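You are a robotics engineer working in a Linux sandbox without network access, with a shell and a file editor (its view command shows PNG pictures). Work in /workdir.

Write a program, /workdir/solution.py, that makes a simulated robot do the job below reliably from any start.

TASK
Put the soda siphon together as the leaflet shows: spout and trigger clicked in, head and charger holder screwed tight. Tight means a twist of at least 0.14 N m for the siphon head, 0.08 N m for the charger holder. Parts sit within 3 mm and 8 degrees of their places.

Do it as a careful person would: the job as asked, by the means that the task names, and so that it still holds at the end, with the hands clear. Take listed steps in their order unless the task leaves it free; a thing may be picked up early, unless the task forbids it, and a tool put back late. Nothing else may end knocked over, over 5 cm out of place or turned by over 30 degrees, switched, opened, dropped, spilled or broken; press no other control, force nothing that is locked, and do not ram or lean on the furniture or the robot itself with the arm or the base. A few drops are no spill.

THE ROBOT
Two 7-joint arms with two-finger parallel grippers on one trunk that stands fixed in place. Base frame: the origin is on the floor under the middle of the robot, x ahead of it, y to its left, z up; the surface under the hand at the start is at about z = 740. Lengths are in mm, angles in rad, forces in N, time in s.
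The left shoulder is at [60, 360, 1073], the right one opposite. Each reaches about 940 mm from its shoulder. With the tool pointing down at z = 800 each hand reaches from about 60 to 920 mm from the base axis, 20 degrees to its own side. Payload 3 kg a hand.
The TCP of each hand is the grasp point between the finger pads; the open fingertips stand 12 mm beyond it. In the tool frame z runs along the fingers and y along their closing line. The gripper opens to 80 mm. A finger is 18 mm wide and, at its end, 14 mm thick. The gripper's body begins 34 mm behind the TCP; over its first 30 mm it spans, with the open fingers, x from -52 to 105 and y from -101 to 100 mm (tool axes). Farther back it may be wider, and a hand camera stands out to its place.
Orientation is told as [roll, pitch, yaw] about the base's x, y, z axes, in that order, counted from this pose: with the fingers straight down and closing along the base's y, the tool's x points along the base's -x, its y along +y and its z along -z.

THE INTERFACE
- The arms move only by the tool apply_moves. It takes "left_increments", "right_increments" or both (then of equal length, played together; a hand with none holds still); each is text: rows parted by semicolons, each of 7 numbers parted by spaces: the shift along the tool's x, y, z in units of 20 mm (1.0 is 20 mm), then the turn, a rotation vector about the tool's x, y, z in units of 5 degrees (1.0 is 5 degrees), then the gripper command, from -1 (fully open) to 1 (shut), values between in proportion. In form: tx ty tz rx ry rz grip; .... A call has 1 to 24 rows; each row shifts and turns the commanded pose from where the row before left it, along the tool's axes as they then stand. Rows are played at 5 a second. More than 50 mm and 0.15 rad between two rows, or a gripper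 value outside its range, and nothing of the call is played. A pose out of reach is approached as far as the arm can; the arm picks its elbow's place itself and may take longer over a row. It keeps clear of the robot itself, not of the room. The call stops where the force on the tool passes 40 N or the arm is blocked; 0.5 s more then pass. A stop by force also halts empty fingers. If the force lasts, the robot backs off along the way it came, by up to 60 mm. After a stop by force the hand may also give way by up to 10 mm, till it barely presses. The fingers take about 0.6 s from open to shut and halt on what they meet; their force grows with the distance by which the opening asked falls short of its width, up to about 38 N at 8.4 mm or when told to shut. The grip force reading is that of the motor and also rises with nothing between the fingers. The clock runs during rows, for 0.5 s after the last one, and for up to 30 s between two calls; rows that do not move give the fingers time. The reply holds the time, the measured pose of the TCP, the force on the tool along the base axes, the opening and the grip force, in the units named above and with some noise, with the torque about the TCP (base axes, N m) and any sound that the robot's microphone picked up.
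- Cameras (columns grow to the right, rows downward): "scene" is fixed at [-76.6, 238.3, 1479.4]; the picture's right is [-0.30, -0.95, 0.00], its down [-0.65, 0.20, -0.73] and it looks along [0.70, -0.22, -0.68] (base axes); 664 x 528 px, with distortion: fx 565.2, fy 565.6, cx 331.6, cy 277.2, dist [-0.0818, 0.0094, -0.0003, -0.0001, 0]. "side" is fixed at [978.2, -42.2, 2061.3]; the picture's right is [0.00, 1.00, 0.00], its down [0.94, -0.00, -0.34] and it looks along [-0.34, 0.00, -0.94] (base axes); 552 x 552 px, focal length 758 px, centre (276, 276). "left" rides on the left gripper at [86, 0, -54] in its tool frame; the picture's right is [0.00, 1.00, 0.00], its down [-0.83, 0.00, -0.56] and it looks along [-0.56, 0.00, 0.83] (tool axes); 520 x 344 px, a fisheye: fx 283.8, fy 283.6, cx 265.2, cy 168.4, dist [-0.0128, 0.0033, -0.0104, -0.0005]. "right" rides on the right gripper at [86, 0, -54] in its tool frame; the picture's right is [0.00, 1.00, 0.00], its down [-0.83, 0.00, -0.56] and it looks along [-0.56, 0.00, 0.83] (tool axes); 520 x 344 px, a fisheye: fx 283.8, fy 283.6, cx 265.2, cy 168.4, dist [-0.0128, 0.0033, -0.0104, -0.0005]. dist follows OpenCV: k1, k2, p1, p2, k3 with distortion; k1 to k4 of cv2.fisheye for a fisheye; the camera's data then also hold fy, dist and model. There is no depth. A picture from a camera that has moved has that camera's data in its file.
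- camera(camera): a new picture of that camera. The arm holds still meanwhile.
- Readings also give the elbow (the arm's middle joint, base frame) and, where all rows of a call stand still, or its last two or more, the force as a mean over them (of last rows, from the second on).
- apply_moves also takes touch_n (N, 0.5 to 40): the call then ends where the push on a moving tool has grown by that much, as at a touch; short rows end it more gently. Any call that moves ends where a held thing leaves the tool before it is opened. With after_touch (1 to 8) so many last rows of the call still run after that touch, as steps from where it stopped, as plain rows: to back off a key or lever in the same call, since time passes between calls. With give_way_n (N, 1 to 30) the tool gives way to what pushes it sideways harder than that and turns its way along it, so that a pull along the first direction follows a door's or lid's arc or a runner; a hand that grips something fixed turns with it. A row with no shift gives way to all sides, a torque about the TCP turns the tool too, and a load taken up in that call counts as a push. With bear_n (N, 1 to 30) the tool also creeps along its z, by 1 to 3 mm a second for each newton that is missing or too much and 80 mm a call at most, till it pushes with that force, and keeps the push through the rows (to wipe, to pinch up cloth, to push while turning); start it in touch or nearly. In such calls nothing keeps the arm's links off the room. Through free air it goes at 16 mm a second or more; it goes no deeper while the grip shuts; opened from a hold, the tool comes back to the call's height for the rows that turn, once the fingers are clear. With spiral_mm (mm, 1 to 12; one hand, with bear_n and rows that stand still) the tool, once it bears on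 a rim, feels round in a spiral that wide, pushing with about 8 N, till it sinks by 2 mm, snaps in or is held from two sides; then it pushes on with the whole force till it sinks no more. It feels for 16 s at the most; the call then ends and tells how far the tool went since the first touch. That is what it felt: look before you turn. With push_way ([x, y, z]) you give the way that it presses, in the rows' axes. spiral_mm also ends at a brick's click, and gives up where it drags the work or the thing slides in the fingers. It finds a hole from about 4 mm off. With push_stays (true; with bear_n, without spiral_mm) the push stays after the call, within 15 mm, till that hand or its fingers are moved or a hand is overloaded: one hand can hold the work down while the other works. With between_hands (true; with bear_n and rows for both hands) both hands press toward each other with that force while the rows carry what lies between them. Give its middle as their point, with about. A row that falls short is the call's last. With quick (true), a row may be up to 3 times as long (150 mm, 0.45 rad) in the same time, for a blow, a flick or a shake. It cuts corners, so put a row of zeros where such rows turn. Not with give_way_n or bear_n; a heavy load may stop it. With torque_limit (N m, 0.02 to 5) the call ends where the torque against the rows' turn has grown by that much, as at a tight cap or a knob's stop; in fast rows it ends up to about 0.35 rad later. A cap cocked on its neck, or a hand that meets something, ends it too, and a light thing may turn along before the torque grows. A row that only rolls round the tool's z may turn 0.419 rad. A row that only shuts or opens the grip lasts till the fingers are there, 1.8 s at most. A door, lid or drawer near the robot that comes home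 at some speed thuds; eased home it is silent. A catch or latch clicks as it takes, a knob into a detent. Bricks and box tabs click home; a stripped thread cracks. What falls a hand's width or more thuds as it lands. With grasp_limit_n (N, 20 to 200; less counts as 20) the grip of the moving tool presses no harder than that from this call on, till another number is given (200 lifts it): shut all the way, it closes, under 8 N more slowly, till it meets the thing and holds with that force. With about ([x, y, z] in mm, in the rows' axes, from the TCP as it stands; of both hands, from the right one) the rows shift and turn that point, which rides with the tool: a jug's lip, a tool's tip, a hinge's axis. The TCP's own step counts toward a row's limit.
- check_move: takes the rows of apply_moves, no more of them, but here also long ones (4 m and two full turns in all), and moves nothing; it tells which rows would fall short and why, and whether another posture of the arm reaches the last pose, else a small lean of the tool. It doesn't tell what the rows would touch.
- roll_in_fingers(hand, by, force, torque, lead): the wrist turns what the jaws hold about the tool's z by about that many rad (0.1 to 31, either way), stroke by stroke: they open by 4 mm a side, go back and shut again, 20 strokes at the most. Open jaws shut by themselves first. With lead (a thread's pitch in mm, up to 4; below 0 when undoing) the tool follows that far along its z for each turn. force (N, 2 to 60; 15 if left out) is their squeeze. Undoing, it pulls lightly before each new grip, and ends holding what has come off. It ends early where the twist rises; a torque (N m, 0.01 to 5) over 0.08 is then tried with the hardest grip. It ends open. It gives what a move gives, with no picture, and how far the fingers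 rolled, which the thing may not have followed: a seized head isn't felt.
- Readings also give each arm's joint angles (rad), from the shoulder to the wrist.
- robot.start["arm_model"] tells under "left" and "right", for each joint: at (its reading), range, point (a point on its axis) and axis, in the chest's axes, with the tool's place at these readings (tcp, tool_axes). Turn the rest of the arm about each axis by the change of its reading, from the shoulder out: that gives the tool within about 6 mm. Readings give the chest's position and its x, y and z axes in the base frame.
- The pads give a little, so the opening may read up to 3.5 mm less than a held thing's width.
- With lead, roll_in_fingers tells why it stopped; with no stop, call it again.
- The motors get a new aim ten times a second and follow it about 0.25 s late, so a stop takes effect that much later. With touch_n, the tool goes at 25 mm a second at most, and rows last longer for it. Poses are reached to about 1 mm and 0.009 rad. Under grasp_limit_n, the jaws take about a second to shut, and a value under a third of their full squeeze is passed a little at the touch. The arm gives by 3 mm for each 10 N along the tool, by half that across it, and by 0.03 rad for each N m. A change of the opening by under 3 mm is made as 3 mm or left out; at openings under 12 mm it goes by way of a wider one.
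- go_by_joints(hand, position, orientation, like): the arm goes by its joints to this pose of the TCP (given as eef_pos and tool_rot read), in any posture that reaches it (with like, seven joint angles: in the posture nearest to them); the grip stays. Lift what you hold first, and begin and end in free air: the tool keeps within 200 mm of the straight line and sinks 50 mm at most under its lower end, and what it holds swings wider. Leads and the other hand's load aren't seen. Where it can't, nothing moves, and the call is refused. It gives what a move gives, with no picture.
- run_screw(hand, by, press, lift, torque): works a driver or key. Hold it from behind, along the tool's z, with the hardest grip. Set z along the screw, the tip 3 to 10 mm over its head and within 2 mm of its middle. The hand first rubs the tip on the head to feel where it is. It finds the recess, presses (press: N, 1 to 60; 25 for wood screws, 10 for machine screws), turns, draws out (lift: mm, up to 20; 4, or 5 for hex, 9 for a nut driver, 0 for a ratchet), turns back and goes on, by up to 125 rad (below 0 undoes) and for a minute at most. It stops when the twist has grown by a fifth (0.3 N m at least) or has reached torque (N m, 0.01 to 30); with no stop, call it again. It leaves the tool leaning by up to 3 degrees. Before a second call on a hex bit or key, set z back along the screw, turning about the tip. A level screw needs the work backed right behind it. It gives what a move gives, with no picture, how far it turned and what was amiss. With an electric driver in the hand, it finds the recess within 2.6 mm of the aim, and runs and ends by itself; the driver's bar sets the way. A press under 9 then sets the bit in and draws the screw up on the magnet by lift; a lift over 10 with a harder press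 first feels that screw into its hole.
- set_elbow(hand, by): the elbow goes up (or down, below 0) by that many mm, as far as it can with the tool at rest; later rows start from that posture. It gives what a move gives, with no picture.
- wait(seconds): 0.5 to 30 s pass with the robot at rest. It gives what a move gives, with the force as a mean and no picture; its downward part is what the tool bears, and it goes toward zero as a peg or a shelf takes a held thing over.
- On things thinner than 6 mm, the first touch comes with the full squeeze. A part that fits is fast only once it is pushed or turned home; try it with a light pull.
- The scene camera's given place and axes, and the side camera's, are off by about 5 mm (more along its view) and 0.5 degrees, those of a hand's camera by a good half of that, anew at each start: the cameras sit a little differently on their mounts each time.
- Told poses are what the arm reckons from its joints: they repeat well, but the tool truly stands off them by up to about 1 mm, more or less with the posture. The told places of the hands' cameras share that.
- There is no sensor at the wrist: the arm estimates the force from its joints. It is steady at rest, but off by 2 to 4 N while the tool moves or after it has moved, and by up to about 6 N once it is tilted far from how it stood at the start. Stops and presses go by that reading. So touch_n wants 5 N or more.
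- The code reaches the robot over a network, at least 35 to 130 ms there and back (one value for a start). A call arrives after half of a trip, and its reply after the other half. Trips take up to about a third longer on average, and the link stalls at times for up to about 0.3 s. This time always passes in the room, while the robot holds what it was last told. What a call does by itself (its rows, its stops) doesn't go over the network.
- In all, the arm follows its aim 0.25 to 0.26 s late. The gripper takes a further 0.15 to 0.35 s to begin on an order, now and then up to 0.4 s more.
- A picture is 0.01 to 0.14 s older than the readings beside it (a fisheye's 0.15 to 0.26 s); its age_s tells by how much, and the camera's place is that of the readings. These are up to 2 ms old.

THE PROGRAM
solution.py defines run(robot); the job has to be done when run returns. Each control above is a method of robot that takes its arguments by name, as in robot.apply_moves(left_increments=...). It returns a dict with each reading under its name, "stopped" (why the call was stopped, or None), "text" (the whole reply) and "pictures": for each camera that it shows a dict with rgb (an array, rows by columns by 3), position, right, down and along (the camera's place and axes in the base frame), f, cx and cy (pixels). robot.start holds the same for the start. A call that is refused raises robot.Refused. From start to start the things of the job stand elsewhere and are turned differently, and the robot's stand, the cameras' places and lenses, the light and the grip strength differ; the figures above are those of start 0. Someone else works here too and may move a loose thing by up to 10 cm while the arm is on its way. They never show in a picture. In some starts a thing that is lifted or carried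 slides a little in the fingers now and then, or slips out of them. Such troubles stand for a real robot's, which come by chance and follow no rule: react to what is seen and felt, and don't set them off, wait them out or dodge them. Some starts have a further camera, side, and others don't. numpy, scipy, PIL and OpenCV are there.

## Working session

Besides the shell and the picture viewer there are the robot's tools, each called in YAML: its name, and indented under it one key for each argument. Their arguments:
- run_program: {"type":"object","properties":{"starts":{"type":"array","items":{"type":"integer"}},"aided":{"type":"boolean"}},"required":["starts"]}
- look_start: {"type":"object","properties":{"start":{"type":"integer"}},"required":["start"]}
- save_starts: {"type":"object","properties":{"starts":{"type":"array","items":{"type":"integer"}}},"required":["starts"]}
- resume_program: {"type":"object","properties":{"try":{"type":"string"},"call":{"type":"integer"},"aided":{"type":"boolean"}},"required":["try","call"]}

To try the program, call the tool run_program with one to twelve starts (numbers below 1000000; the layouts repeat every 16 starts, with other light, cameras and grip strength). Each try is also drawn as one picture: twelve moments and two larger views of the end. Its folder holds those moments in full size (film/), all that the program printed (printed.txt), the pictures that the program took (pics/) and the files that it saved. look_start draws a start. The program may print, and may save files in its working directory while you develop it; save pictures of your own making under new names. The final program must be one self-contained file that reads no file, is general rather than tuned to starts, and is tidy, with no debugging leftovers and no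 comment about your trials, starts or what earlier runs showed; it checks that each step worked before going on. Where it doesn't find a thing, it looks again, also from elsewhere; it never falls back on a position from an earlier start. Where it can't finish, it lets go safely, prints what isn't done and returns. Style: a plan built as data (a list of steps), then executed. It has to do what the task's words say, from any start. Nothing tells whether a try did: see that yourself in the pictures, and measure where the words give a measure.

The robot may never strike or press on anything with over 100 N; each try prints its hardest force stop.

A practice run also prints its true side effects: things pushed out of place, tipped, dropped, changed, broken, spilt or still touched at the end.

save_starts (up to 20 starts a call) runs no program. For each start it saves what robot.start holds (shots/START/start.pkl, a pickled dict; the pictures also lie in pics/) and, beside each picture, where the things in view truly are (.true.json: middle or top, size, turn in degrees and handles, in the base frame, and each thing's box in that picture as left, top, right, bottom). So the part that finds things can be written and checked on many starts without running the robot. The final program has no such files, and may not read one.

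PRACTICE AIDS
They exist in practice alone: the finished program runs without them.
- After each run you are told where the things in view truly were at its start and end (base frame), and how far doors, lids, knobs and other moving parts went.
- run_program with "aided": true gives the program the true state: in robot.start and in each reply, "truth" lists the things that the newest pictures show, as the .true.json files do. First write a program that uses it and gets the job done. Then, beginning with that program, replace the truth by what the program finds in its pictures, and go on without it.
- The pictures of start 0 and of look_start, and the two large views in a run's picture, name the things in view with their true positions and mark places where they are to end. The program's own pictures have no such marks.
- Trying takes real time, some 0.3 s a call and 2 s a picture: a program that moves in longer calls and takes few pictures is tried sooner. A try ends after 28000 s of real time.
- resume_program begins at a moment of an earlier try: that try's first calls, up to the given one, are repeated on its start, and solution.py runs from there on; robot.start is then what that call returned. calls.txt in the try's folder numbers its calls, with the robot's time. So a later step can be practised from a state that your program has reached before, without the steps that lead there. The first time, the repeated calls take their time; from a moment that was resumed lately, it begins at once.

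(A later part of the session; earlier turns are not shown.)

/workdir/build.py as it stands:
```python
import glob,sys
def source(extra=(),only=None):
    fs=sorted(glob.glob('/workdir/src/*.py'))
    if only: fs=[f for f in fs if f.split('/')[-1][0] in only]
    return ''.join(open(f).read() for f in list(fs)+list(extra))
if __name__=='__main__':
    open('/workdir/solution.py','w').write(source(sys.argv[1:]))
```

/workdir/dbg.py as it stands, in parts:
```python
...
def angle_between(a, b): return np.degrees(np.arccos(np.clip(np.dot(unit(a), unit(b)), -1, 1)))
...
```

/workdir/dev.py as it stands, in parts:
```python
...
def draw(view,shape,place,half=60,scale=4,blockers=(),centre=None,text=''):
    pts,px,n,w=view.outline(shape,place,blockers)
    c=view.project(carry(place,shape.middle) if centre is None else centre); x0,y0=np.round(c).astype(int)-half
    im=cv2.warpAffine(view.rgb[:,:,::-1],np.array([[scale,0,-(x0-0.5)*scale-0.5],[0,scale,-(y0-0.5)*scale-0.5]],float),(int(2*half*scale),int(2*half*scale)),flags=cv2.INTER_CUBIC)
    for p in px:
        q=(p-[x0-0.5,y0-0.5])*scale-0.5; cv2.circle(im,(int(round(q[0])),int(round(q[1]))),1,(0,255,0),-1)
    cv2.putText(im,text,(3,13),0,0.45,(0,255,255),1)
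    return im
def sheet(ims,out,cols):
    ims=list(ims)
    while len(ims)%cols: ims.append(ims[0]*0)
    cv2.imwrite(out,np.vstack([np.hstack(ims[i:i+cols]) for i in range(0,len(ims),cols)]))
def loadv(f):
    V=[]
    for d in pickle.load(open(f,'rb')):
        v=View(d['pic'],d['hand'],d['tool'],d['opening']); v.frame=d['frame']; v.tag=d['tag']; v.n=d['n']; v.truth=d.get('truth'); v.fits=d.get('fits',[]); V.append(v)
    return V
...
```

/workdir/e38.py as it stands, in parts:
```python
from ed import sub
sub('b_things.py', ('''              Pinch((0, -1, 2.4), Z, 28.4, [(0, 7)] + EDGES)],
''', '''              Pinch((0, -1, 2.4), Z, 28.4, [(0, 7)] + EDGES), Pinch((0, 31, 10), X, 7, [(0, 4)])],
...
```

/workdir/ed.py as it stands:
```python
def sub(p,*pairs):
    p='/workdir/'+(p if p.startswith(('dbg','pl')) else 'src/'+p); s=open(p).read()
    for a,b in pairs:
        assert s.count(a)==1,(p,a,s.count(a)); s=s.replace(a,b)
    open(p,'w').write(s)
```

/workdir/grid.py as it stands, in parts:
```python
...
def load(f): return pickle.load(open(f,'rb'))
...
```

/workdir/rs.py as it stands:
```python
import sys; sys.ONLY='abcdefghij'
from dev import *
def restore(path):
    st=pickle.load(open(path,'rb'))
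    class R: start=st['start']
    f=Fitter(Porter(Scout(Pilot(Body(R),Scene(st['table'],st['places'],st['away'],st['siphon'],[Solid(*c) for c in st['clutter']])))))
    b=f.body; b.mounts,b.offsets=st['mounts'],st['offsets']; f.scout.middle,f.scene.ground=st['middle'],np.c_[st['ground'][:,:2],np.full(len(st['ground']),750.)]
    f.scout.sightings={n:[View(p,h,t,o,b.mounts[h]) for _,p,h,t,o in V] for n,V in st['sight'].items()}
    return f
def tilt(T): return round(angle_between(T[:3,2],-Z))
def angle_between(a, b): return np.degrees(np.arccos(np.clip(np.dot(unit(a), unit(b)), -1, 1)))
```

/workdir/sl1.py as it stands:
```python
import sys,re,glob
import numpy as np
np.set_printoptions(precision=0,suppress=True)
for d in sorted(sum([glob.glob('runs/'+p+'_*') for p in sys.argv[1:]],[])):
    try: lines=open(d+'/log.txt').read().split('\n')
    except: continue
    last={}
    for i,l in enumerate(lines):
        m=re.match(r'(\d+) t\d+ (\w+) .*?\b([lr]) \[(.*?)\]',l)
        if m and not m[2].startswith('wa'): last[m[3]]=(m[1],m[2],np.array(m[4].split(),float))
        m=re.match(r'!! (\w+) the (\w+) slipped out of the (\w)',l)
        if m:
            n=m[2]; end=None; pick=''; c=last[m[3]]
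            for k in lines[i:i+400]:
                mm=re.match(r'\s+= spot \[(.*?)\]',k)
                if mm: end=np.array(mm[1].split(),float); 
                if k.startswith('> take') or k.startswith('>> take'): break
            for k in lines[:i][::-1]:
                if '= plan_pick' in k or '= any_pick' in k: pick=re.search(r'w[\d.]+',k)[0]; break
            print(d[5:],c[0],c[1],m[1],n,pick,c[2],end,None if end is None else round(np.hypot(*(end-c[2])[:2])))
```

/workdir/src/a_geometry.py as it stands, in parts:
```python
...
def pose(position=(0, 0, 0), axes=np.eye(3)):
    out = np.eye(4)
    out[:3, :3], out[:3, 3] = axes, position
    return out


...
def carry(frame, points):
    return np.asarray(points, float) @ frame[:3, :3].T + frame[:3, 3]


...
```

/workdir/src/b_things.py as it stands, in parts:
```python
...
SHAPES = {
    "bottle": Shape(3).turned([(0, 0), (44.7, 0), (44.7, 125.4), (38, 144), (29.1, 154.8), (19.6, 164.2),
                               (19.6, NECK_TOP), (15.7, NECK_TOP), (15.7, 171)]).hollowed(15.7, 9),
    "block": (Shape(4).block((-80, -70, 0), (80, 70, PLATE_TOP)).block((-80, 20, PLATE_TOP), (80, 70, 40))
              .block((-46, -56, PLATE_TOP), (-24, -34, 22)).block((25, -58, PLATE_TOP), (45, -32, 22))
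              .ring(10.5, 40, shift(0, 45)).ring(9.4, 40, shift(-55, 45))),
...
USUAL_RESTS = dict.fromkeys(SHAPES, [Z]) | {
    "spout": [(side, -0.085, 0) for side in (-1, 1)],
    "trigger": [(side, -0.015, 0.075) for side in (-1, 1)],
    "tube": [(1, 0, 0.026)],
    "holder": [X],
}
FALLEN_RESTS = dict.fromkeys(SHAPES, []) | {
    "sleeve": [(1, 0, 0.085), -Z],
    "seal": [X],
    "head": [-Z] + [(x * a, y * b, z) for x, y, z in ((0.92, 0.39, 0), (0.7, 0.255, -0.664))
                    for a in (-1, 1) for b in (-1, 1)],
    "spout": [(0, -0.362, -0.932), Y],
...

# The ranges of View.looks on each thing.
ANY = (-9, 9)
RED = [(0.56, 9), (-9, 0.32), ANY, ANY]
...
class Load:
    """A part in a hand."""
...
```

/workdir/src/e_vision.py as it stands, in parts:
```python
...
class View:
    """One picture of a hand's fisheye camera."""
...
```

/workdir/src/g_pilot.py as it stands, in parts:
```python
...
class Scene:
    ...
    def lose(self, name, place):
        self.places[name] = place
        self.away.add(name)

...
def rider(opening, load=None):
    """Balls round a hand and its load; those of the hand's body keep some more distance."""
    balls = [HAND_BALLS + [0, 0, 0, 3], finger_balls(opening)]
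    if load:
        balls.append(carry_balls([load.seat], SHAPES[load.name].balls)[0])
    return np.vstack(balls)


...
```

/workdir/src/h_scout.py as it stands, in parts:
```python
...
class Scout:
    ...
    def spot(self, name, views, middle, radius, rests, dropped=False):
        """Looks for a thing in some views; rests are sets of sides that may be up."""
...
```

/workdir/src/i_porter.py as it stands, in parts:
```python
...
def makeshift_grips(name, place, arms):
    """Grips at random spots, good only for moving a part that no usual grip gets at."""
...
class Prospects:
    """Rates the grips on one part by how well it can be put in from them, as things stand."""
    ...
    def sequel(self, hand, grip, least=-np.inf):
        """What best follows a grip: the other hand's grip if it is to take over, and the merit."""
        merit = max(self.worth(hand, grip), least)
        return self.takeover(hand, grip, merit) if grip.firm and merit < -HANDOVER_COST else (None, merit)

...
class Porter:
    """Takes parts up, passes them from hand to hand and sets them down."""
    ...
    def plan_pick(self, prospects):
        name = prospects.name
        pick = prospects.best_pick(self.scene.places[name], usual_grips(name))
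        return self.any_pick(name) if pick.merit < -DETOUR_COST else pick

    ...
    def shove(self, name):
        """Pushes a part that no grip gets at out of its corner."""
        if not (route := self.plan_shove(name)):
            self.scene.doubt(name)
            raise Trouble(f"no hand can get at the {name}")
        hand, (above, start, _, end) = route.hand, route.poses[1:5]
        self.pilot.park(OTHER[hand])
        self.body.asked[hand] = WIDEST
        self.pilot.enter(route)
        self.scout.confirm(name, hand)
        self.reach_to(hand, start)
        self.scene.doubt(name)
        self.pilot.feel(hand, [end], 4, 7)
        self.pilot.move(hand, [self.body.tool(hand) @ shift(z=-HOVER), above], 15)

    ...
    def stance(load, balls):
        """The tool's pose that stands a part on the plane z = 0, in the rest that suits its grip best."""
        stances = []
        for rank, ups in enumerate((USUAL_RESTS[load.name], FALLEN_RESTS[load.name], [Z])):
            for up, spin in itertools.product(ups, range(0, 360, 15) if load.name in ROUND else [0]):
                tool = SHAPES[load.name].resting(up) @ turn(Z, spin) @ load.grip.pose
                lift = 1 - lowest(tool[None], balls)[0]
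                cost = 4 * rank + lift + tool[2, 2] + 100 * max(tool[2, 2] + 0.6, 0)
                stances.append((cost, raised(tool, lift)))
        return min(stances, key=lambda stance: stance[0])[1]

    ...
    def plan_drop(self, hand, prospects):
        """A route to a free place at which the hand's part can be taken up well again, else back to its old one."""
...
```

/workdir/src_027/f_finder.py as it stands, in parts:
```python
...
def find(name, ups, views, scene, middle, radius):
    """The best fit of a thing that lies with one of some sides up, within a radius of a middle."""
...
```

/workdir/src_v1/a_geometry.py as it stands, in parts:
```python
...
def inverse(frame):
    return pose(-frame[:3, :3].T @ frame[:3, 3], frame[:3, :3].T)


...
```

```bash
cd /workdir && cat dev.py; cat src/f_finder.py; grep -n "====\|!!\|spot\|look\| T seal" runs/027_start37/log.txt | awk -F: '$1>100' | cut -c1-110 | head -60; ls runs/027_start37
```

```text
import build,pickle,time,sys,glob,json
exec(build.source(only=getattr(sys,'ONLY',None)))
np.set_printoptions(precision=2,suppress=True,linewidth=200)
def mkviews(D):
    off={h:np.mean([d['pic']['position']-(pose(d['tool'][:3,3],axes_zy(d['pic']['along'],d['pic']['down'])@CAMERA_MOUNT[:3,:3].T)@CAMERA_MOUNT)[:3,3] for d in D if d['hand']==h],0) for h in HANDS}
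    V=[]
    for d in D:
        p=d['pic']; T=pose(p['position']-off[d['hand']],axes_zy(p['along'],p['down']))@inverse(CAMERA_MOUNT)
        v=View(p,d['hand'],T,d.get('opening',80)); v.tag=d['tag']; v.truth=d.get('truth'); V.append(v)
    return V
def apply_cal(V,mounts,offs):
    for v in V:
        v.tool=pose(offs[v.hand])@v.tool; v.frame=v.tool@mounts[v.hand]; v.__dict__.pop('free',None)
def draw(view,shape,place,half=60,scale=4,blockers=(),centre=None,text=''):
    pts,px,n,w=view.outline(shape,place,blockers)
    c=view.project(carry(place,shape.middle) if centre is None else centre); x0,y0=np.round(c).astype(int)-half
    im=cv2.warpAffine(view.rgb[:,:,::-1],np.array([[scale,0,-(x0-0.5)*scale-0.5],[0,scale,-(y0-0.5)*scale-0.5]],float),(int(2*half*scale),int(2*half*scale)),flags=cv2.INTER_CUBIC)
    for p in px:
        q=(p-[x0-0.5,y0-0.5])*scale-0.5; cv2.circle(im,(int(round(q[0])),int(round(q[1]))),1,(0,255,0),-1)
    cv2.putText(im,text,(3,13),0,0.45,(0,255,255),1)
    return im
def sheet(ims,out,cols):
    ims=list(ims)
    while len(ims)%cols: ims.append(ims[0]*0)
    cv2.imwrite(out,np.vstack([np.hstack(ims[i:i+cols]) for i in range(0,len(ims),cols)]))
def loadv(f):
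    V=[]
    for d in pickle.load(open(f,'rb')):
        v=View(d['pic'],d['hand'],d['tool'],d['opening']); v.frame=d['frame']; v.tag=d['tag']; v.n=d['n']; v.truth=d.get('truth'); v.fits=d.get('fits',[]); V.append(v)
    return V
def drawfits(v,fits,half=100,scale=2.5,centre=None,text=''):
    c=v.project(np.array(centre,float)) if centre is not None else np.array([260,172]); x0,y0=np.round(c).astype(int)-half
    im=cv2.warpAffine(v.rgb[:,:,::-1],np.array([[scale,0,-(x0-0.5)*scale-0.5],[0,scale,-(y0-0.5)*scale-0.5]],float),(int(2*half*scale),int(2*half*scale)),flags=cv2.INTER_CUBIC)
    for k,(n,P) in enumerate(fits):
        for p in v.outline(SHAPES[n],P)[1]:
            q=(p-[x0-0.5,y0-0.5])*scale-0.5; cv2.circle(im,(int(round(q[0])),int(round(q[1]))),1,[(0,255,0),(255,0,255),(0,255,255),(255,255,0)][k%4],-1)
    cv2.putText(im,text,(3,13),0,0.45,(0,255,255),1)
    return im
NAMES={'siphon bottle':'bottle','white filler sleeve':'sleeve','orange seal':'seal','dip tube':'tube','soda charger':'charger','siphon head':'head','steel spout':'spout','red trigger':'trigger','charger holder':'holder','drying block':'block'}
def survey_file(s): return glob.glob(f'/workdir/runs/01[67]_start{s}/data.pkl')[0]
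def survey(s):
    import os
    V=loadv(survey_file(s)); f=f'/workdir/v/cal{s}.pkl'
    if not os.path.exists(f): pickle.dump(calibrate(V),open(f,'wb'))
    m,o,spots=pickle.load(open(f,'rb')); apply_cal(V,m,o); T={}
    for v in V:
        for t in v.truth or []: T[NAMES.get(t['name'],t['name']+str(round(t['yaw'],-1)))]=t
    return V,T,spots


# ---------------------------------------------------------------- finding things in pictures

FOUND = 0.36
NEAREST, FARTHEST = 150.0, 1020.0


def paint(name, looks):
    """How much some pixels look like the thing, from 0 to 1."""
    low, high = np.array(PAINTS[name], np.float32).T
    return np.prod(np.clip(0.5 + np.minimum(looks - low, high - looks) / np.float32(PAINT_BLUR), 0, 1), -1)


def judged(name, found, views, blockers):
    """A fit, marked down where the colour inside its outline is not the thing's."""
    points = carry(found.place, SHAPES[name].balls[:, :3])
    looks = np.concatenate([sample(view.looks, view.project(points[view.shows(points, blockers)])) for view in views])
    agreement = paint(name, looks).mean() if len(looks) else 0.0
    return Fit(found.place, found.score * min(1.0, 0.4 + 2 * agreement))


def likely_spots(name, rest, views, middle, radius):
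    """The places round a middle where the pictures agree on the thing's colour, best first."""
    shape, step = SHAPES[name], 4.0
    line = np.arange(-radius, radius + step, step)
    spots = (middle + np.dstack([*np.meshgrid(line, line), np.zeros((len(line),) * 2)])).astype(np.float32)
    top = carry(rest, shape.points)[:, 2].max()
    total = np.zeros(spots.shape[:2] + (2,)) + [0, 1]
    for view in views:
        image = np.dstack([paint(name, view.looks) * view.free, view.free])
        for height in (0.5 * top, 0.85 * top):
            total += sample(image, view.project(spots + np.float32(height * Z)))
    agreed, width = total[..., 0] / total[..., 1], max(np.median(shape.size) / 4, 6) / step
    agreed = ndimage.gaussian_filter(agreed, 0.7 * width) - 0.8 * ndimage.gaussian_filter(agreed, 2.5 * width)
    peaks = (agreed == ndimage.maximum_filter(agreed, int(4 * max(width, 3)) + 1)) & (agreed > 0.15 * agreed.max())
    return spots[peaks][np.argsort(-agreed[peaks])].astype(float)


def nearest_views(views, point, blockers, count=8):
    showing = [view for view in views if view.shows(point[None], blockers)[0]]
    return sorted(showing, key=lambda view: norm(view.eye - point))[:count]


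def slide(shape, starts, views, shifts, step, blockers):
    """Each start, shifted to where its outline matches the pictures best; the best of them first."""
    marks, totals = np.zeros((len(starts), len(shifts))), np.full(len(starts), 1.0)
    for view in views:
        blur = 0.35 * step * view.focal[0] / norm(view.eye - starts[0][:3, 3])
        grain = cv2.GaussianBlur(view.grain, (0, 0), blur)
        for index, start in enumerate(starts):
            outline = view.outline(shape, start, blockers)
            points, pixels, normals, weights = (column[::max(1, len(column) // 60)] for column in outline)
            slopes = view.project(carry(start, points)[:, None] + np.eye(3)) - pixels[:, None]
            wanted = np.column_stack([normals[:, 0] ** 2 - normals[:, 1] ** 2, 2 * normals[:, 0] * normals[:, 1]])
            marks[index] += np.einsum("psk,pk->s", sample(grain, pixels[:, None] + shifts @ slopes),
                                      wanted * weights[:, None])
            totals[index] += weights.sum()
    return [pose(shifts[marks[k].argmax()]) @ starts[k] for k in np.argsort(-marks.max(1) / totals)]


def track(shape, starts, shifts, views, spread, blockers, pivot=None):
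    """Fits a shape where it was, at the first start, unless another start or a shift of it fits clearly better."""
    still = fit(shape, starts[0], views, spread, 4.0, blockers, pivot)
    moved = best_of(fit(shape, start, views, spread, 3.0, blockers, pivot)
                    for start in slide(shape, starts, views, shifts, 2.0, blockers)[:2])
    return moved if moved.score > still.score + 0.03 else still


def spins_unseen(name, place):
    return name in ROUND and abs(place[2, 2]) > 0.9


def freedom(name, place, scene):
    """How far a loose thing may be off a guess: on the block, or off the table, it may be raised or lean."""
    spin = 0 if spins_unseen(name, place) else 6
    if scene.on_block(name, place) or carry(place, SHAPES[name].points)[:, 2].min() > scene.table + 5:
        return 3, 3, 4, 6, 6, spin
    return 3, 3, 0.3, 0, 0, spin


def examine(name, rests, spot, views, scene):
    """The best fit of a thing near a spot."""
    shape, blockers = SHAPES[name], scene.blockers(name)
    views = nearest_views(views, spot + carry(rests[0], shape.middle), blockers)
    if len(views) < 2:
        return best_of([])
    radius = 10 + 0.4 * np.ptp(carry(rests[0], shape.points)[:, :2], axis=0).max()
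    step = max(3.0, radius / 11)
    starts = [pose(spot) @ turn(Z, yaw) @ rest for rest in rests
              for yaw in ([0] if spins_unseen(name, rest) else range(0, 360, 15))]
    shifts = lattice((-radius, -radius, 0), (radius, radius, 0), step)
    if any(scene.on_block(name, start) for start in starts):
        shifts = np.vstack([shifts, shifts + PLATE_TOP * Z])
    fits = (fit(shape, start, views, freedom(name, start, scene), 4.0, blockers)
            for start in slide(shape, starts, views[:5], shifts, step, blockers)[:4])
    found = best_of(found for found in fits if scene.may_be_at(name, found.place))
    if found.score > 0:
        found = fit(shape, found.place, views, freedom(name, found.place, scene), 3.0, blockers)
    return judged(name, found, views, blockers)


def find(name, ups, views, scene, middle, radius):
    """The best fit of a thing that lies with one of some sides up, within a radius of a middle."""
    rests = [SHAPES[name].resting(up) for up in ups]
    spots = likely_spots(name, rests[0], views, np.r_[middle[:2], scene.table], radius)
    spots = [spot for spot in spots
             if NEAREST < spot[0] < FARTHEST and scene.has_room(name, np.r_[spot + 12 * Z, 3][None], ["block"])]
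    return best_of(examine(name, rests, spot, views, scene) for spot in spots[:4 if name == "bottle" else 7])


def find_leaflet(spots, table):
    """Solids for the leaning leaflet and for the unseen room behind it."""
    spots = spots[spots[:, 2] > table + 15]
    if len(spots) < 50:
        return []
    corners = spots[np.random.default_rng(0).integers(len(spots), size=(400, 3))]
    normals = unit(np.cross(corners[:, 1] - corners[:, 0], corners[:, 2] - corners[:, 0]))
    near = np.abs(normals @ spots.T - np.sum(normals * corners[:, 0], 1)[:, None]) < 3
    sheet = spots[near[(near.sum(1) * (np.abs(np.abs(normals[:, 2]) - 0.5) < 0.35)).argmax()]]
    if len(sheet) < 50:
        return []
    middle = sheet.mean(0)
    normal = np.linalg.svd(sheet - middle, full_matrices=False)[2][2]
    axes = axes_zy(normal * np.sign(normal[2]), Z)
    foot = middle - axes[:, 1] * (middle[2] - table) / axes[2, 1]
    ends = np.percentile((sheet - foot) @ axes[:, 0], (0.5, 99.5))
    far = norm(foot[:2] + np.outer(ends, axes[:2, 0])).argmax()
    low, high = ends + np.where(np.arange(2) == far, 300, 32) * (-1, 1)
    depth, height = LEAFLET_LENGTH * norm(axes[:2, 1]), LEAFLET_LENGTH * axes[2, 1]
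    level = pose(foot, axes_zy(Z, axes[:, 1]))
    return [box((low, 0, -60), (high, LEAFLET_LENGTH, 1), pose(foot, axes)),
            box((low, depth, 0), (high, 1000, height), level),
            box((low - 200, depth + 60, 0), (high + 200, 1000, height), level)]
116:87 look r view 21
117:89 look l view 22
126:93 look r view 23
127:95 look l view 24
145:103 look r view 25
146:105 look l view 26
150:==== put the seal into the neck (after call 105)
164:113 look r view 27
169:     T seal [639.0, -197.0, 745.0] -30.0 0 [740.0, 749.0]
171:     T seal [639.0, -197.0, 790.0] -30.0 0 [785.0, 795.0]
178:     T seal [639.0, -196.0, 1079.0] -30.0 0 [1074.0, 1083.0]
182:     T seal [612.0, -171.0, 765.0] -19.0 77 [747.0, 783.0]
185:     T seal [604.0, -196.0, 744.0] -27.0 0 [740.0, 749.0]
186:!! set_down the seal slipped out of the right hand
191:124 look r view 28
193:127 look r view 29
195:130 look r view 30
197:133 look r view 31
199:136 look r view 32
201:139 look r view 33
202:> spot seal 220
203:   = spot [ 604.3 -195.5  739.7] z[0.0, 0.0, 1.0] yaw0.0 cpu1
213:143 look r view 34
218:     T seal [605.0, -195.0, 745.0] -27.0 2 [740.0, 751.0]
220:     T seal [605.0, -196.0, 790.0] -27.0 2 [785.0, 796.0]
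227:     T seal [605.0, -199.0, 1080.0] -27.0 2 [1075.0, 1086.0]
229:     T seal [384.0, -64.0, 1080.0] -178.0 2 [1075.0, 1085.0]
231:     T seal [382.0, -65.0, 776.0] -177.0 2 [771.0, 781.0]
233:     T seal [383.0, -64.0, 745.0] -177.0 1 [740.0, 750.0]
238:     T seal [383.0, -64.0, 744.0] -177.0 0 [740.0, 749.0]
243:159 look r view 35
245:162 look r view 36
247:165 look r view 37
249:168 look r view 38
251:171 look r view 39
253:174 look r view 40
254:>>> spot seal 220
255:   = spot [383.  -64.3 739.5] z[0.0, 0.0, 1.0] yaw0.0 cpu1
262:178 look r view 41
267:     T seal [384.0, -63.0, 745.0] -179.0 1 [741.0, 750.0]
269:     T seal [383.0, -64.0, 790.0] -178.0 1 [785.0, 795.0]
272:     T seal [439.0, -160.0, 961.0] -178.0 1 [956.0, 966.0]
275:     T seal [571.0, -162.0, 755.0] 135.0 89 [737.0, 773.0]
278:     T seal [576.0, -168.0, 754.0] 135.0 90 [733.0, 776.0]
279:!! draw_in the seal slipped out of the right hand
285:190 look r view 42
287:193 look r view 43
289:196 look r view 44
291:199 look r view 45
293:202 look r view 46
295:205 look r view 47
296:> spot seal 220
298:   = spot False cpu2
302:210 look l view 48
304:213 look l view 49
306:216 look l view 50
308:219 look l view 51
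310:222 look l view 52
312:225 look l view 53
314:228 look l view 54
calls.txt
data.pkl
film
film.png
log.txt
pics
printed.txt
solution.py
state105.pkl
state408.pkl
state67.pkl
```

```bash
cd /workdir && sed -i 's/self.pilot.feel(hand, \[end\], 4, 7)/self.pilot.feel(hand, [end], 4, 8)/' src/i_porter.py && cat > sr1.py <<'E'
from rs import *
f=restore('runs/027_start37/state105.pkl'); V=loadv('runs/027_start37/data.pkl')
name='seal'; f.scene.lose(name,pose((500,-160,960)))
rests=[USUAL_RESTS[name]]+[[up] for up in FALLEN_RESTS[name]]
for views,mid,rad in ((V[42:48],np.array([500.,-160,0]),220),(V[48:66],f.scout.middle,550)):
    for ups in rests:
        r=find(name,ups,views,f.scene,mid,rad); print(ups,round(r.score,2),carry(r.place,SHAPES[name].middle),r.place[:3,2])
print(f.scout.spot(name,V[42:48],np.array([500.,-160,0]),220,rests))
P=f.scene.places[name]
sheet([draw(v,SHAPES[name],P,40,4) for v in V[42:48]],'v/sr1.png',3)
pr=Prospects(f.pilot,name); p=f.porter.plan_pick(pr)
print(p.route and (p.route.hand,tilt(p.route.poses[-1]),p.grip.width,p.grip.firm,p.grip.final,p.merit))
if p.route:
    f.pilot.loads[p.route.hand]=Load(name,p.grip); f.scene.away.add(name)
    print(pr.sequel(p.route.hand,p.grip)[1])
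    r=f.porter.plan_drop(p.route.hand,pr); print(r.merit,(r.poses[-1]@inverse(p.grip.pose)).round(2),tilt(r.poses[-1]))
E
python3 sr1.py
```

```text
[array([0., 0., 1.])] 0.27 [ 576.3  -170.11  744.39] [0. 0. 1.]
[array([1., 0., 0.])] 0.69 [ 576.29 -168.47  754.51] [0.72 0.7  0.  ]
[array([0., 0., 1.])] 0.28 [ 569.65 -172.61  744.41] [0. 0. 1.]
[array([1., 0., 0.])] 0.7 [ 575.97 -167.9   754.61] [-0.71 -0.7   0.  ]
True
('right', 35, np.float64(28.0), False, False, -inf)
-inf
-10.181544090195601 [[  0.22  -0.84   0.5  380.81]
 [  0.13  -0.48  -0.87 -60.93]
 [  0.97   0.26   0.   755.55]
 [  0.     0.     0.     1.  ]] 30
```

```bash
cd /workdir && python3 - <<'E'
from ed import sub
sub('b_things.py',('''
# The ranges of View.looks''','''# How a part may be set down where its usual rest does not suit the grip; from a slant the seal tips onto its face.
SPARE_RESTS = FALLEN_RESTS | {"seal": [(0.55, 0, 0.83), (0.55, 0, -0.83)]}

# The ranges of View.looks'''))
sub('i_porter.py',('FALLEN_RESTS[load.name], [Z])','SPARE_RESTS[load.name], [Z])'))
E
cat >> sr1.py <<'E'
import collections
# every makeshift grip on a seal that stands on its rim: how it would be set down
gs=makeshift_grips(name,P,f.body.arms.values()); c=collections.Counter()
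for g in gs[::max(1,len(gs)//60)]:
    up=P[2,:3]@g.pose[:3,:3]
    if up[2]<-0.6 and abs(up[1])<0.45:
        ld=Load(name,g); st=Porter.stance(ld,rider(g.span+2,ld)); q=st@ld.seat
        print(g.width,tilt(P@g.pose),'->',tilt(st),'part tilt',round(angle_between(q[:3,2],Z)),'low',carry(q,SHAPES[name].points)[:,2].min().round(1),end=' ; ')
E
python3 sr1.py | tail -n +6
```

```text
('right', 35, np.float64(28.0), False, False, -inf)
-inf
-11.161231738446212 [[ -0.79   0.54  -0.28 384.31]
 [  0.38   0.79   0.48 -66.98]
 [  0.48   0.28  -0.83 754.85]
 [  0.     0.     0.     1.  ]] 28
28.0 25 -> 33 part tilt 146 low 4.7 ; 32.0 5 -> 58 part tilt 146 low 4.3 ; 32.0 5 -> 52 part tilt 146 low -0.7 ; 32.0 26 -> 32 part tilt 34 low 3.9 ; 32.0 48 -> 13 part tilt 34 low -0.9 ; 28.0 2 -> 59 part tilt 146 low 11.1 ; 32.0 9 -> 52 part tilt 34 low -0.7 ; 32.0 19 -> 42 part tilt 146 low 1.1 ; 32.0 4 -> 56 part tilt 146 low -0.8 ; 32.0 37 -> 20 part tilt 34 low 0.3 ; 28.0 19 -> 38 part tilt 146 low 8.6 ; 32.0 4 -> 55 part tilt 146 low -0.7 ; 32.0 17 -> 40 part tilt 34 low 7.1 ; 32.0 12 -> 46 part tilt 146 low -0.9 ; 32.0 42 -> 17 part tilt 146 low -0.8 ; 28.0 14 -> 46 part tilt 34 low 11.0 ; 32.0 30 -> 31 part tilt 146 low -0.1 ; 32.0 34 -> 28 part tilt 34 low -0.7 ; 32.0 37 -> 21 part tilt 34 low -0.9 ; 32.0 37 -> 20 part tilt 34 low 0.7 ; 28.0 21 -> 47 part tilt 34 low -0.7 ; 32.0 41 -> 17 part tilt 146 low -0.9 ; 32.0 21 -> 36 part tilt 146 low 1.7 ; 32.0 22 -> 35 part tilt 34 low 2.2 ; 32.0 16 -> 42 part tilt 146 low 13.9 ; 28.0 32 -> 30 part tilt 34 low 1.6 ; 32.0 23 -> 35 part tilt 34 low -0.9 ; 28.0 12 -> 54 part tilt 34 low 3.9 ; 32.0 7 -> 51 part tilt 34 low 3.6 ; 32.0 41 -> 21 part tilt 34 low -0.7 ; 32.0 45 -> 14 part tilt 34 low -0.9 ; 32.0 43 -> 13 part tilt 34 low 0.1 ; 28.0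 38 -> 25 part tilt 146 low -0.7 ; 32.0 27 -> 31 part tilt 34 low -0.9 ; 32.0 10 -> 49 part tilt 146 low -0.9 ; 32.0 40 -> 18 part tilt 34 low -0.9 ; 32.0 23 -> 33 part tilt 34 low 0.0 ; 28.0 7 -> 57 part tilt 34 low -0.7 ; 32.0 10 -> 51 part tilt 34 low -0.7 ; 32.0 42 -> 15 part tilt 34 low 1.9 ; 32.0 36 -> 26 part tilt 34 low -0.7 ; 32.0 26 -> 32 part tilt 146 low 6.0 ; 28.0 49 -> 13 part tilt 34 low -0.7 ; 32.0 41 -> 17 part tilt 34 low 1.0 ; 32.0 35 -> 22 part tilt 34 low 2.7 ; 32.0 34 -> 22 part tilt 34 low -0.7 ; 28.0 17 -> 45 part tilt 146 low 11.0 ; 32.0 23 -> 38 part tilt 34 low 1.8 ; 32.0 33 -> 28 part tilt 146 low -0.7 ; 32.0 16 -> 42 part tilt 34 low 14.5 ; 32.0 25 -> 31 part tilt 34 low 2.6 ; 28.0 19 -> 41 part tilt 146 low 6.6 ; 32.0 31 -> 26 part tilt 146 low -0.4 ; 32.0 29 -> 29 part tilt 146 low -0.9 ; 32.0 45 -> 13 part tilt 146 low -0.9 ; 
```

```bash
cd /workdir && python3 build.py && python3 undef.py solution.py; rm -rf src_029; cp -r src src_029; python3 build.py dbg.py; df -h /workdir | tail -1
```

```text
undefined {}
unused []
attrs set()
long []
/dev/vda        252G  9.9G   72G  13% /
```

run_program:
  starts: [48,49,50,51,52,53,54,55]
  aided: true

```text
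start 48: the program ran to its end; ended at 1239 s after 724 calls; force stops 0; side effects: none; picture: runs/029_start48/film.png
truly, at the start (base frame, mm): siphon bottle middle [427.0, -111.0, 830.0], turned -120.0 degrees; white filler sleeve middle [829.0, 1.0, 771.0], turned -67.0 degrees; orange seal middle [298.0, 92.0, 744.0], turned 74.0 degrees; dip tube middle [635.0, -50.0, 839.0], turned 180.0 degrees; soda charger middle [804.0, -128.0, 772.0], turned -177.0 degrees; siphon head middle [300.0, -86.0, 768.0], turned 92.0 degrees; steel spout middle [537.0, -16.0, 746.0], turned -74.0 degrees; red trigger middle [495.0, 44.0, 747.0], turned 82.0 degrees; charger holder middle [397.0, 15.0, 755.0], turned 147.0 degrees; leaflet middle [612.0, -330.0, 873.0], turned -179.0 degrees; leaflet middle [500.0, -541.0, 873.0], turned 0.0 degrees; drying block middle [690.0, -5.0, 760.0], turned 180.0 degrees
truly, at the end (base frame, mm): siphon bottle middle [415.0, -112.0, 830.0], turned -154.0 degrees; white filler sleeve middle [416.0, -113.0, 882.0], turned 84.0 degrees; orange seal middle [415.0, -113.0, 918.0], turned 117.0 degrees; dip tube middle [415.0, -113.0, 846.0], turned 23.0 degrees; soda charger middle [415.0, -112.0, 983.0], turned -172.0 degrees; siphon head middle [416.0, -114.0, 933.0], turned -170.0 degrees; steel spout middle [408.0, -61.0, 950.0], turned -174.0 degrees; red trigger middle [425.0, -166.0, 954.0], turned -169.0 degrees; charger holder middle [415.0, -112.0, 986.0], turned -51.0 degrees
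The head is tight: 0.26 N m after 1107 degrees.
Trying to click the trigger in: the trigger is not where it was
The holder is tight: 0.32 N m after 1107 degrees.
The siphon is put together.
calls 724 clock 1239 cpu 256 views 121

start 49: the program ran to its end; ended at 1756 s after 960 calls; force stops 0; side effects: none; picture: runs/029_start49/film.png
truly, at the start (base frame, mm): siphon bottle middle [406.0, -205.0, 830.0], turned -24.0 degrees; white filler sleeve middle [703.0, 20.0, 779.0], turned 53.0 degrees; orange seal middle [424.0, 54.0, 744.0], turned 110.0 degrees; dip tube middle [584.0, -32.0, 839.0], turned 179.0 degrees; soda charger middle [668.0, -107.0, 772.0], turned 144.0 degrees; siphon head middle [485.0, -29.0, 768.0], turned -128.0 degrees; steel spout middle [568.0, -143.0, 746.0], turned 67.0 degrees; red trigger middle [636.0, -176.0, 747.0], turned -139.0 degrees; charger holder middle [378.0, -51.0, 755.0], turned -68.0 degrees; leaflet middle [708.0, -328.0, 873.0], turned 179.0 degrees; leaflet middle [500.0, -541.0, 873.0], turned 0.0 degrees
truly, at the end (base frame, mm): siphon bottle middle [398.0, -221.0, 830.0], turned -118.0 degrees; white filler sleeve middle [397.0, -222.0, 882.0], turned -12.0 degrees; orange seal middle [398.0, -222.0, 918.0], turned 130.0 degrees; dip tube middle [398.0, -221.0, 846.0], turned -60.0 degrees; soda charger middle [398.0, -221.0, 983.0], turned -72.0 degrees; siphon head middle [400.0, -220.0, 933.0], turned -64.0 degrees; steel spout middle [351.0, -244.0, 950.0], turned -64.0 degrees; red trigger middle [447.0, -198.0, 954.0], turned -65.0 degrees; charger holder middle [398.0, -221.0, 986.0], turned -146.0 degrees
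Trying to screw the head tight: the right hand finds no place to watch from
Trying to screw the head tight: the right hand finds no place to watch from
The head is tight: 0.22 N m after 1165 degrees.
Trying to click the spout in: the spout slipped out of the left hand
Trying to stand the charger in the head: the charger slipped out of the left hand
Trying to stand the charger in the head: no hand can get at the charger
Trying to stand the charger in the head: no hand can get at the charger
Trying to stand the charger in the head: no hand can get at the charger
Trying to stand the charger in the head: the charger slipped out of the left hand
Trying to stand the charger in the head: no hand can get at the charger
Trying to stand the charger in the head: no hand can get at the charger
Trying to set the holder over the charger: the holder slipped out of the left hand
The holder is tight: 0.27 N m after 1107 degrees.
The siphon is put together.
calls 960 clock 1756 cpu 376 views 173

start 50: the program ran to its end; ended at 1607 s after 948 calls; force stops 0; side effects: none; picture: runs/029_start50/film.png
truly, at the start (base frame, mm): siphon bottle middle [449.0, -78.0, 830.0], turned -7.0 degrees; white filler sleeve middle [573.0, 82.0, 771.0], turned 54.0 degrees; orange seal middle [565.0, -111.0, 744.0], turned -15.0 degrees; dip tube middle [690.0, 28.0, 839.0], turned 178.0 degrees; soda charger middle [632.0, -47.0, 772.0], turned 53.0 degrees; siphon head middle [562.0, -11.0, 768.0], turned 169.0 degrees; steel spout middle [867.0, -62.0, 746.0], turned -136.0 degrees; red trigger middle [668.0, 121.0, 755.0], turned 153.0 degrees; charger holder middle [478.0, 57.0, 755.0], turned -70.0 degrees; leaflet middle [699.0, -271.0, 873.0], turned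 177.0 degrees; drying block middle [747.0, 71.0, 760.0], turned 178.0 degrees; leaflet middle [550.0, -491.0, 873.0], turned 0.0 degrees
truly, at the end (base frame, mm): siphon bottle middle [448.0, -88.0, 830.0], turned -61.0 degrees; white filler sleeve middle [448.0, -87.0, 882.0], turned 29.0 degrees; orange seal middle [448.0, -88.0, 918.0], turned 36.0 degrees; dip tube middle [448.0, -89.0, 846.0], turned 164.0 degrees; soda charger middle [448.0, -88.0, 983.0], turned -2.0 degrees; siphon head middle [446.0, -89.0, 933.0], turned 125.0 degrees; steel spout middle [491.0, -59.0, 950.0], turned 123.0 degrees; red trigger middle [404.0, -120.0, 954.0], turned 127.0 degrees; charger holder middle [448.0, -88.0, 986.0], turned -78.0 degrees
Trying to put the seal into the neck: the seal slipped out of the left hand
The head is tight: 0.33 N m after 1107 degrees.
Trying to click the spout in: the spout slipped out of the right hand
Trying to click the spout in: the spout slipped out of the left hand
Trying to click the trigger in: the trigger leaves no room for the right hand
Trying to stand the charger in the head: the charger sits -1.0 mm high, 2.8 mm aside and 5 degrees askew
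Trying to set the holder over the charger: the holder slipped out of the left hand
The holder is tight: 0.25 N m after 1107 degrees.
The siphon is put together.
calls 948 clock 1607 cpu 344 views 164

start 51: the program ran to its end; ended at 1360 s after 734 calls; force stops 0; side effects: sf head is still touched; picture: runs/029_start51/film.png
truly, at the start (base frame, mm): siphon bottle middle [502.0, -147.0, 830.0], turned -169.0 degrees; white filler sleeve middle [628.0, -214.0, 771.0], turned -174.0 degrees; orange seal middle [851.0, -56.0, 744.0], turned -63.0 degrees; dip tube middle [608.0, -86.0, 839.0], turned 176.0 degrees; soda charger middle [693.0, -185.0, 772.0], turned -114.0 degrees; siphon head middle [364.0, -129.0, 768.0], turned 18.0 degrees; steel spout middle [589.0, 10.0, 752.0], turned 172.0 degrees; red trigger middle [628.0, -160.0, 747.0], turned -95.0 degrees; charger holder middle [281.0, -49.0, 755.0], turned 65.0 degrees; leaflet middle [697.0, -349.0, 873.0], turned 180.0 degrees; leaflet middle [500.0, -591.0, 873.0], turned 0.0 degrees; drying block middle [666.0, -45.0, 760.0], turned 176.0 degrees
truly, at the end (base frame, mm): siphon bottle middle [502.0, -147.0, 830.0], turned -169.0 degrees; white filler sleeve middle [502.0, -146.0, 882.0], turned -39.0 degrees; orange seal middle [502.0, -147.0, 918.0], turned 79.0 degrees; dip tube middle [502.0, -146.0, 846.0], turned 45.0 degrees; soda charger middle [693.0, -185.0, 772.0], turned -114.0 degrees; siphon head middle [114.0, -147.0, 74.0], turned -2.0 degrees; steel spout middle [387.0, -79.0, 746.0], turned -90.0 degrees; red trigger middle [457.0, -57.0, 747.0], turned 73.0 degrees; charger holder middle [281.0, -49.0, 755.0], turned 65.0 degrees
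Trying to put the seal into the neck: the seal slipped out of the right hand
Trying to set the head on the neck: the head slipped out of the left hand
Trying to set the head on the neck: the head is not where it was
Trying to set the head on the neck: the head is nowhere to be seen
Trying to set the head on the neck: the head is not where it was
Trying to set the head on the neck: the head is nowhere to be seen
Trying to set the head on the neck: the head is not where it was
Trying to set the head on the neck: the head is nowhere to be seen
Not done: set the head on the neck; screw the head tight; click the spout in; click the trigger in; stand the charger in the head; set the holder over the charger; screw the holder tight
calls 729 clock 1360 cpu 774 views 190

start 52: the program ran to its end; ended at 953 s after 598 calls; force stops 0; side effects: none; picture: runs/029_start52/film.png
truly, at the start (base frame, mm): siphon bottle middle [413.0, -42.0, 830.0], turned -35.0 degrees; white filler sleeve middle [516.0, 91.0, 771.0], turned 86.0 degrees; orange seal middle [299.0, 49.0, 744.0], turned 80.0 degrees; dip tube middle [609.0, 35.0, 839.0], turned 178.0 degrees; soda charger middle [815.0, 106.0, 772.0], turned 34.0 degrees; siphon head middle [406.0, 98.0, 768.0], turned 180.0 degrees; steel spout middle [571.0, 134.0, 746.0], turned 84.0 degrees; red trigger middle [654.0, -41.0, 747.0], turned 61.0 degrees; charger holder middle [252.0, 120.0, 755.0], turned 22.0 degrees; leaflet middle [716.0, -207.0, 873.0], turned -177.0 degrees; drying block middle [666.0, 78.0, 760.0], turned 178.0 degrees
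truly, at the end (base frame, mm): siphon bottle middle [411.0, -45.0, 830.0], turned -91.0 degrees; white filler sleeve middle [411.0, -45.0, 882.0], turned 74.0 degrees; orange seal middle [410.0, -45.0, 918.0], turned 98.0 degrees; dip tube middle [411.0, -46.0, 846.0], turned 35.0 degrees; soda charger middle [411.0, -46.0, 983.0], turned -26.0 degrees; siphon head middle [409.0, -46.0, 933.0], turned 123.0 degrees; steel spout middle [454.0, -17.0, 950.0], turned 122.0 degrees; red trigger middle [366.0, -75.0, 954.0], turned 124.0 degrees; charger holder middle [411.0, -45.0, 986.0], turned 4.0 degrees
The head is tight: 0.28 N m after 1107 degrees.
The holder is tight: 0.26 N m after 1108 degrees.
The siphon is put together.
calls 598 clock 953 cpu 182 views 97

start 53: the program ran to its end; ended at 1339 s after 779 calls; force stops 0; side effects: none; picture: runs/029_start53/film.png
truly, at the start (base frame, mm): siphon bottle middle [514.0, -101.0, 830.0], turned -1.0 degrees; white filler sleeve middle [825.0, -94.0, 771.0], turned -126.0 degrees; orange seal middle [639.0, -197.0, 744.0], turned -31.0 degrees; dip tube middle [633.0, -113.0, 839.0], turned -172.0 degrees; soda charger middle [729.0, -174.0, 772.0], turned -154.0 degrees; siphon head middle [398.0, -156.0, 768.0], turned -103.0 degrees; steel spout middle [771.0, 30.0, 746.0], turned 126.0 degrees; red trigger middle [456.0, -8.0, 747.0], turned 176.0 degrees; charger holder middle [275.0, -101.0, 755.0], turned 177.0 degrees; leaflet middle [695.0, -352.0, 873.0], turned -177.0 degrees; leaflet middle [500.0, -591.0, 873.0], turned 0.0 degrees; drying block middle [681.0, -61.0, 760.0], turned -172.0 degrees
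truly, at the end (base frame, mm): siphon bottle middle [509.0, -115.0, 830.0], turned -79.0 degrees; white filler sleeve middle [508.0, -114.0, 882.0], turned -146.0 degrees; orange seal middle [508.0, -114.0, 918.0], turned -143.0 degrees; dip tube middle [509.0, -115.0, 846.0], turned -138.0 degrees; soda charger middle [509.0, -114.0, 983.0], turned 73.0 degrees; siphon head middle [510.0, -113.0, 933.0], turned -33.0 degrees; steel spout middle [480.0, -158.0, 950.0], turned -33.0 degrees; red trigger middle [538.0, -69.0, 954.0], turned -33.0 degrees; charger holder middle [509.0, -115.0, 986.0], turned 58.0 degrees
Trying to put the seal into the neck: the seal slipped out of the left hand
Trying to put the seal into the neck: the right hand missed the seal
Trying to put the seal into the neck: the seal is not where it was
The head is tight: 0.29 N m after 1119 degrees.
Trying to set the holder over the charger: the holder lies otherwise than it did
The holder is tight: 0.29 N m after 1149 degrees.
The siphon is put together.
calls 779 clock 1338 cpu 223 views 128

start 54: the program ran to its end; ended at 1409 s after 832 calls; force stops 0; side effects: none; picture: runs/029_start54/film.png
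truly, at the start (base frame, mm): siphon bottle middle [375.0, 58.0, 830.0], turned -76.0 degrees; white filler sleeve middle [648.0, -43.0, 771.0], turned -98.0 degrees; orange seal middle [466.0, -31.0, 744.0], turned -130.0 degrees; dip tube middle [701.0, 24.0, 839.0], turned 179.0 degrees; soda charger middle [627.0, 130.0, 772.0], turned -124.0 degrees; siphon head middle [559.0, -10.0, 768.0], turned 137.0 degrees; steel spout middle [810.0, -101.0, 746.0], turned -17.0 degrees; red trigger middle [654.0, -110.0, 747.0], turned -119.0 degrees; charger holder middle [599.0, 73.0, 755.0], turned -177.0 degrees; leaflet middle [730.0, -263.0, 873.0], turned 178.0 degrees; drying block middle [757.0, 68.0, 760.0], turned 179.0 degrees; leaflet middle [550.0, -491.0, 873.0], turned 0.0 degrees
truly, at the end (base frame, mm): siphon bottle middle [382.0, 54.0, 830.0], turned -129.0 degrees; white filler sleeve middle [382.0, 54.0, 882.0], turned -144.0 degrees; orange seal middle [383.0, 54.0, 918.0], turned -104.0 degrees; dip tube middle [383.0, 54.0, 846.0], turned -115.0 degrees; soda charger middle [383.0, 54.0, 983.0], turned -177.0 degrees; siphon head middle [381.0, 53.0, 933.0], turned 127.0 degrees; steel spout middle [424.0, 86.0, 950.0], turned 128.0 degrees; red trigger middle [339.0, 21.0, 954.0], turned 128.0 degrees; charger holder middle [382.0, 54.0, 986.0], turned 38.0 degrees
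Trying to put the sleeve into the bottle's neck: the sleeve slipped out of the left hand
Trying to have the trigger within easy reach: the trigger slipped out of the left hand
Trying to have the trigger within easy reach: the trigger slipped out of the right hand
The head is tight: 0.32 N m after 1107 degrees.
The holder is tight: 0.34 N m after 1107 degrees.
The siphon is put together.
calls 832 clock 1409 cpu 291 views 140

start 55: the program ran to its end; ended at 1238 s after 736 calls; force stops 0; side effects: none; picture: runs/029_start55/film.png
truly, at the start (base frame, mm): siphon bottle middle [574.0, -194.0, 830.0], turned -63.0 degrees; white filler sleeve middle [688.0, -222.0, 771.0], turned 32.0 degrees; orange seal middle [461.0, -259.0, 744.0], turned 168.0 degrees; dip tube middle [685.0, -150.0, 839.0], turned -180.0 degrees; soda charger middle [622.0, -23.0, 772.0], turned -1.0 degrees; siphon head middle [341.0, -288.0, 768.0], turned -41.0 degrees; steel spout middle [891.0, -177.0, 746.0], turned -80.0 degrees; red trigger middle [561.0, -64.0, 747.0], turned 37.0 degrees; charger holder middle [367.0, -88.0, 755.0], turned -148.0 degrees; leaflet middle [695.0, -391.0, 873.0], turned 179.0 degrees; drying block middle [740.0, -105.0, 760.0], turned -180.0 degrees; leaflet middle [550.0, -641.0, 873.0], turned 0.0 degrees
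truly, at the end (base frame, mm): siphon bottle middle [564.0, -207.0, 830.0], turned -118.0 degrees; white filler sleeve middle [563.0, -207.0, 882.0], turned -61.0 degrees; orange seal middle [564.0, -207.0, 918.0], turned -174.0 degrees; dip tube middle [563.0, -206.0, 846.0], turned 102.0 degrees; soda charger middle [564.0, -207.0, 983.0], turned -12.0 degrees; siphon head middle [564.0, -209.0, 933.0], turned 169.0 degrees; steel spout middle [574.0, -156.0, 950.0], turned 169.0 degrees; red trigger middle [554.0, -260.0, 954.0], turned 169.0 degrees; charger holder middle [564.0, -207.0, 986.0], turned 35.0 degrees
The head is tight: 0.21 N m after 1119 degrees.
Trying to click the spout in: the left hand missed the spout
Trying to click the spout in: the spout is not where it was
The holder is tight: 0.27 N m after 1118 degrees.
The siphon is put together.
calls 736 clock 1238 cpu 248 views 120
```

```bash
cd /workdir; cat lg.sh; grep -n "====\|!!\|= plan_\|= any_pick\|= draw_in\|heard" runs/029_start51/log.txt | cut -c1-170 | sed -n 1,60p; python3 sl1.py 029
```

```text
#!/bin/bash
# lg.sh run from to  : log lines between calls
awk -v a=$2 -v b=$3 '{ if ($1 ~ /^[0-9]+$/) n=$1; if (n>=a && n<=b) print }' runs/$1/log.txt | grep -v "stops so far" | sed -e 's/  */ /g' -e 's/\[ /[/g' -e 's/ \]/]/g' -e 's/stopped in row//' -e 's/the force on the tool changed.*/touch/' -e 's/the torque grew.*/torque/' | cut -c1-${4:-190}
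1:==== find the parts (after call 0)
79:==== put the sleeve into the bottle's neck (after call 65)
82:   = plan_pick sleeve right tilt 0 merit -0.0 -3.4 w30 final True firm True cpu2
96:   = draw_in [ 628.2 -214.3  853.5] brink 0.01 cpu0
148:==== put the seal into the neck (after call 99)
152:   = any_pick seal right tilt 30 merit -3.0 w29.8 firm True at [1.4 2.4 9.8] cpu2
153:   = plan_pick seal right tilt 30 merit -3.0 -inf w29.8 final False firm True cpu4
173:     | heard: thud
177:!! draw_in the seal slipped out of the right hand
196:   = plan_pick seal right tilt 0 merit 0.0 -3.4 w29.8 final True firm True cpu2
212:   = draw_in [ 741.1 -247.6  890. ] brink 0.01 cpu0
255:==== put the dip tube through the seal (after call 163)
258:   = plan_pick tube left tilt 0 merit -0.5 -3.5 w17.8 final True firm True cpu8
277:   = draw_in [ 603.9 -195.2 1000.7] brink 0.12 cpu0
345:==== have the spout within easy reach (after call 211)
390:   = any_pick spout left tilt 4 merit -2.9 w28.4 firm True at [ 1.  -6.5  2.4] cpu6
409:   = draw_in [ 576.3 -189.4  996.2] brink 0.16 cpu1
412:   = plan_drop [386.9 -54.5 755.3] z[0.0, 0.08, -1.0] yaw90.0 merit -9.5 cpu3
445:==== have the trigger within easy reach (after call 308)
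447:   = any_pick trigger right tilt 5 merit -5.1 w8.0 firm False at [ 6.8 37.9 21.5] cpu5
465:   = draw_in [ 607.2 -229.   922.9] brink 0.00 cpu1
468:   = plan_drop [434.8 -59.  763. ] z[-0.01, -0.08, -1.0] yaw162.9 merit -9.7 cpu3
500:==== have the charger within easy reach (after call 345)
501:==== have the holder within easy reach (after call 345)
502:==== set the head on the neck (after call 345)
505:   = plan_pick head left tilt 15 merit -2.2 -2.4 w49.8 final True firm True cpu1
521:   = draw_in [ 363.9 -131.7  814.6] brink 0.82 cpu0
526:     | heard: thud
528:!! insert the head slipped out of the left hand
605:   = any_pick head left tilt 50 merit -15.8 w64.0 firm False at [ -6.5 -13.7  35.9] cpu2
606:   = plan_pick head left tilt 50 merit -15.8 -inf w64.0 final False firm False cpu2
613:!! confirm the head is not where it was
719:   = any_pick None cpu2
720:   = plan_pick None cpu2
723:   = plan_shove head left tilt 53 from [110.9 456.6 756.8] step [ 45.  -77.9   0. ] merit -46.2 cpu17
729:!! confirm the head is not where it was
841:   = any_pick None cpu2
842:   = plan_pick None cpu2
845:   = plan_shove head left tilt 57 from [200.8 431.2 765.3] step [-20.5 -56.4   0. ] merit -54.0 cpu20
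851:!! confirm the head is not where it was
900:==== take the hands clear (after call 728)
029_start49 459 ap5 take spout w7.6 [ 585. -132.  795.] [ 592. -125.  747.] 10
029_start49 601 ap10 insert charger w17.8 [ 642. -149.  968.] [ 643. -149.  740.] 2
029_start49 690 ap12 insert charger w17.8 [ 643. -148.  948.] [ 643. -150.  740.] 2
029_start49 798 ap4 draw_in holder w29.6 [ 560. -139. 1000.] [ 712. -115.  755.] 153
029_start50 156 go1 insert seal w29.8 [ 571.  -96. 1103.] [570. -96. 740.] 0
029_start50 492 ap13 draw_in spout w7.6 [611.  38. 820.] [598.  39. 748.] 13
029_start50 527 ap13 set_down spout w28.4 [597.  56. 947.] [580.  60. 747.] 17
029_start50 797 ap8 draw_in holder w29.6 [622. -68. 999.] [ 638. -115.  815.] 49
029_start51 113 ap17 draw_in seal w29.8 [ 786. -167.  927.] [ 796. -153.  740.] 17
029_start51 356 ap12 insert head w49.8 [ 363. -132.  932.] [153. 394. 785.] 566
029_start53 154 ap4 draw_in seal w29.8 [ 582. -193. 1023.] [ 586. -193.  741.] 4
029_start54 78 ap4 draw_in sleeve w30 [631. -73. 873.] [641. -56. 741.] 21
029_start54 267 ap12 set_down trigger w8.0 [ 681. -118.  985.] [732. -39. 747.] 94
029_start54 299 ap9 set_down trigger w28.9 [637. -98. 982.] [ 694. -115.  747.] 59
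```

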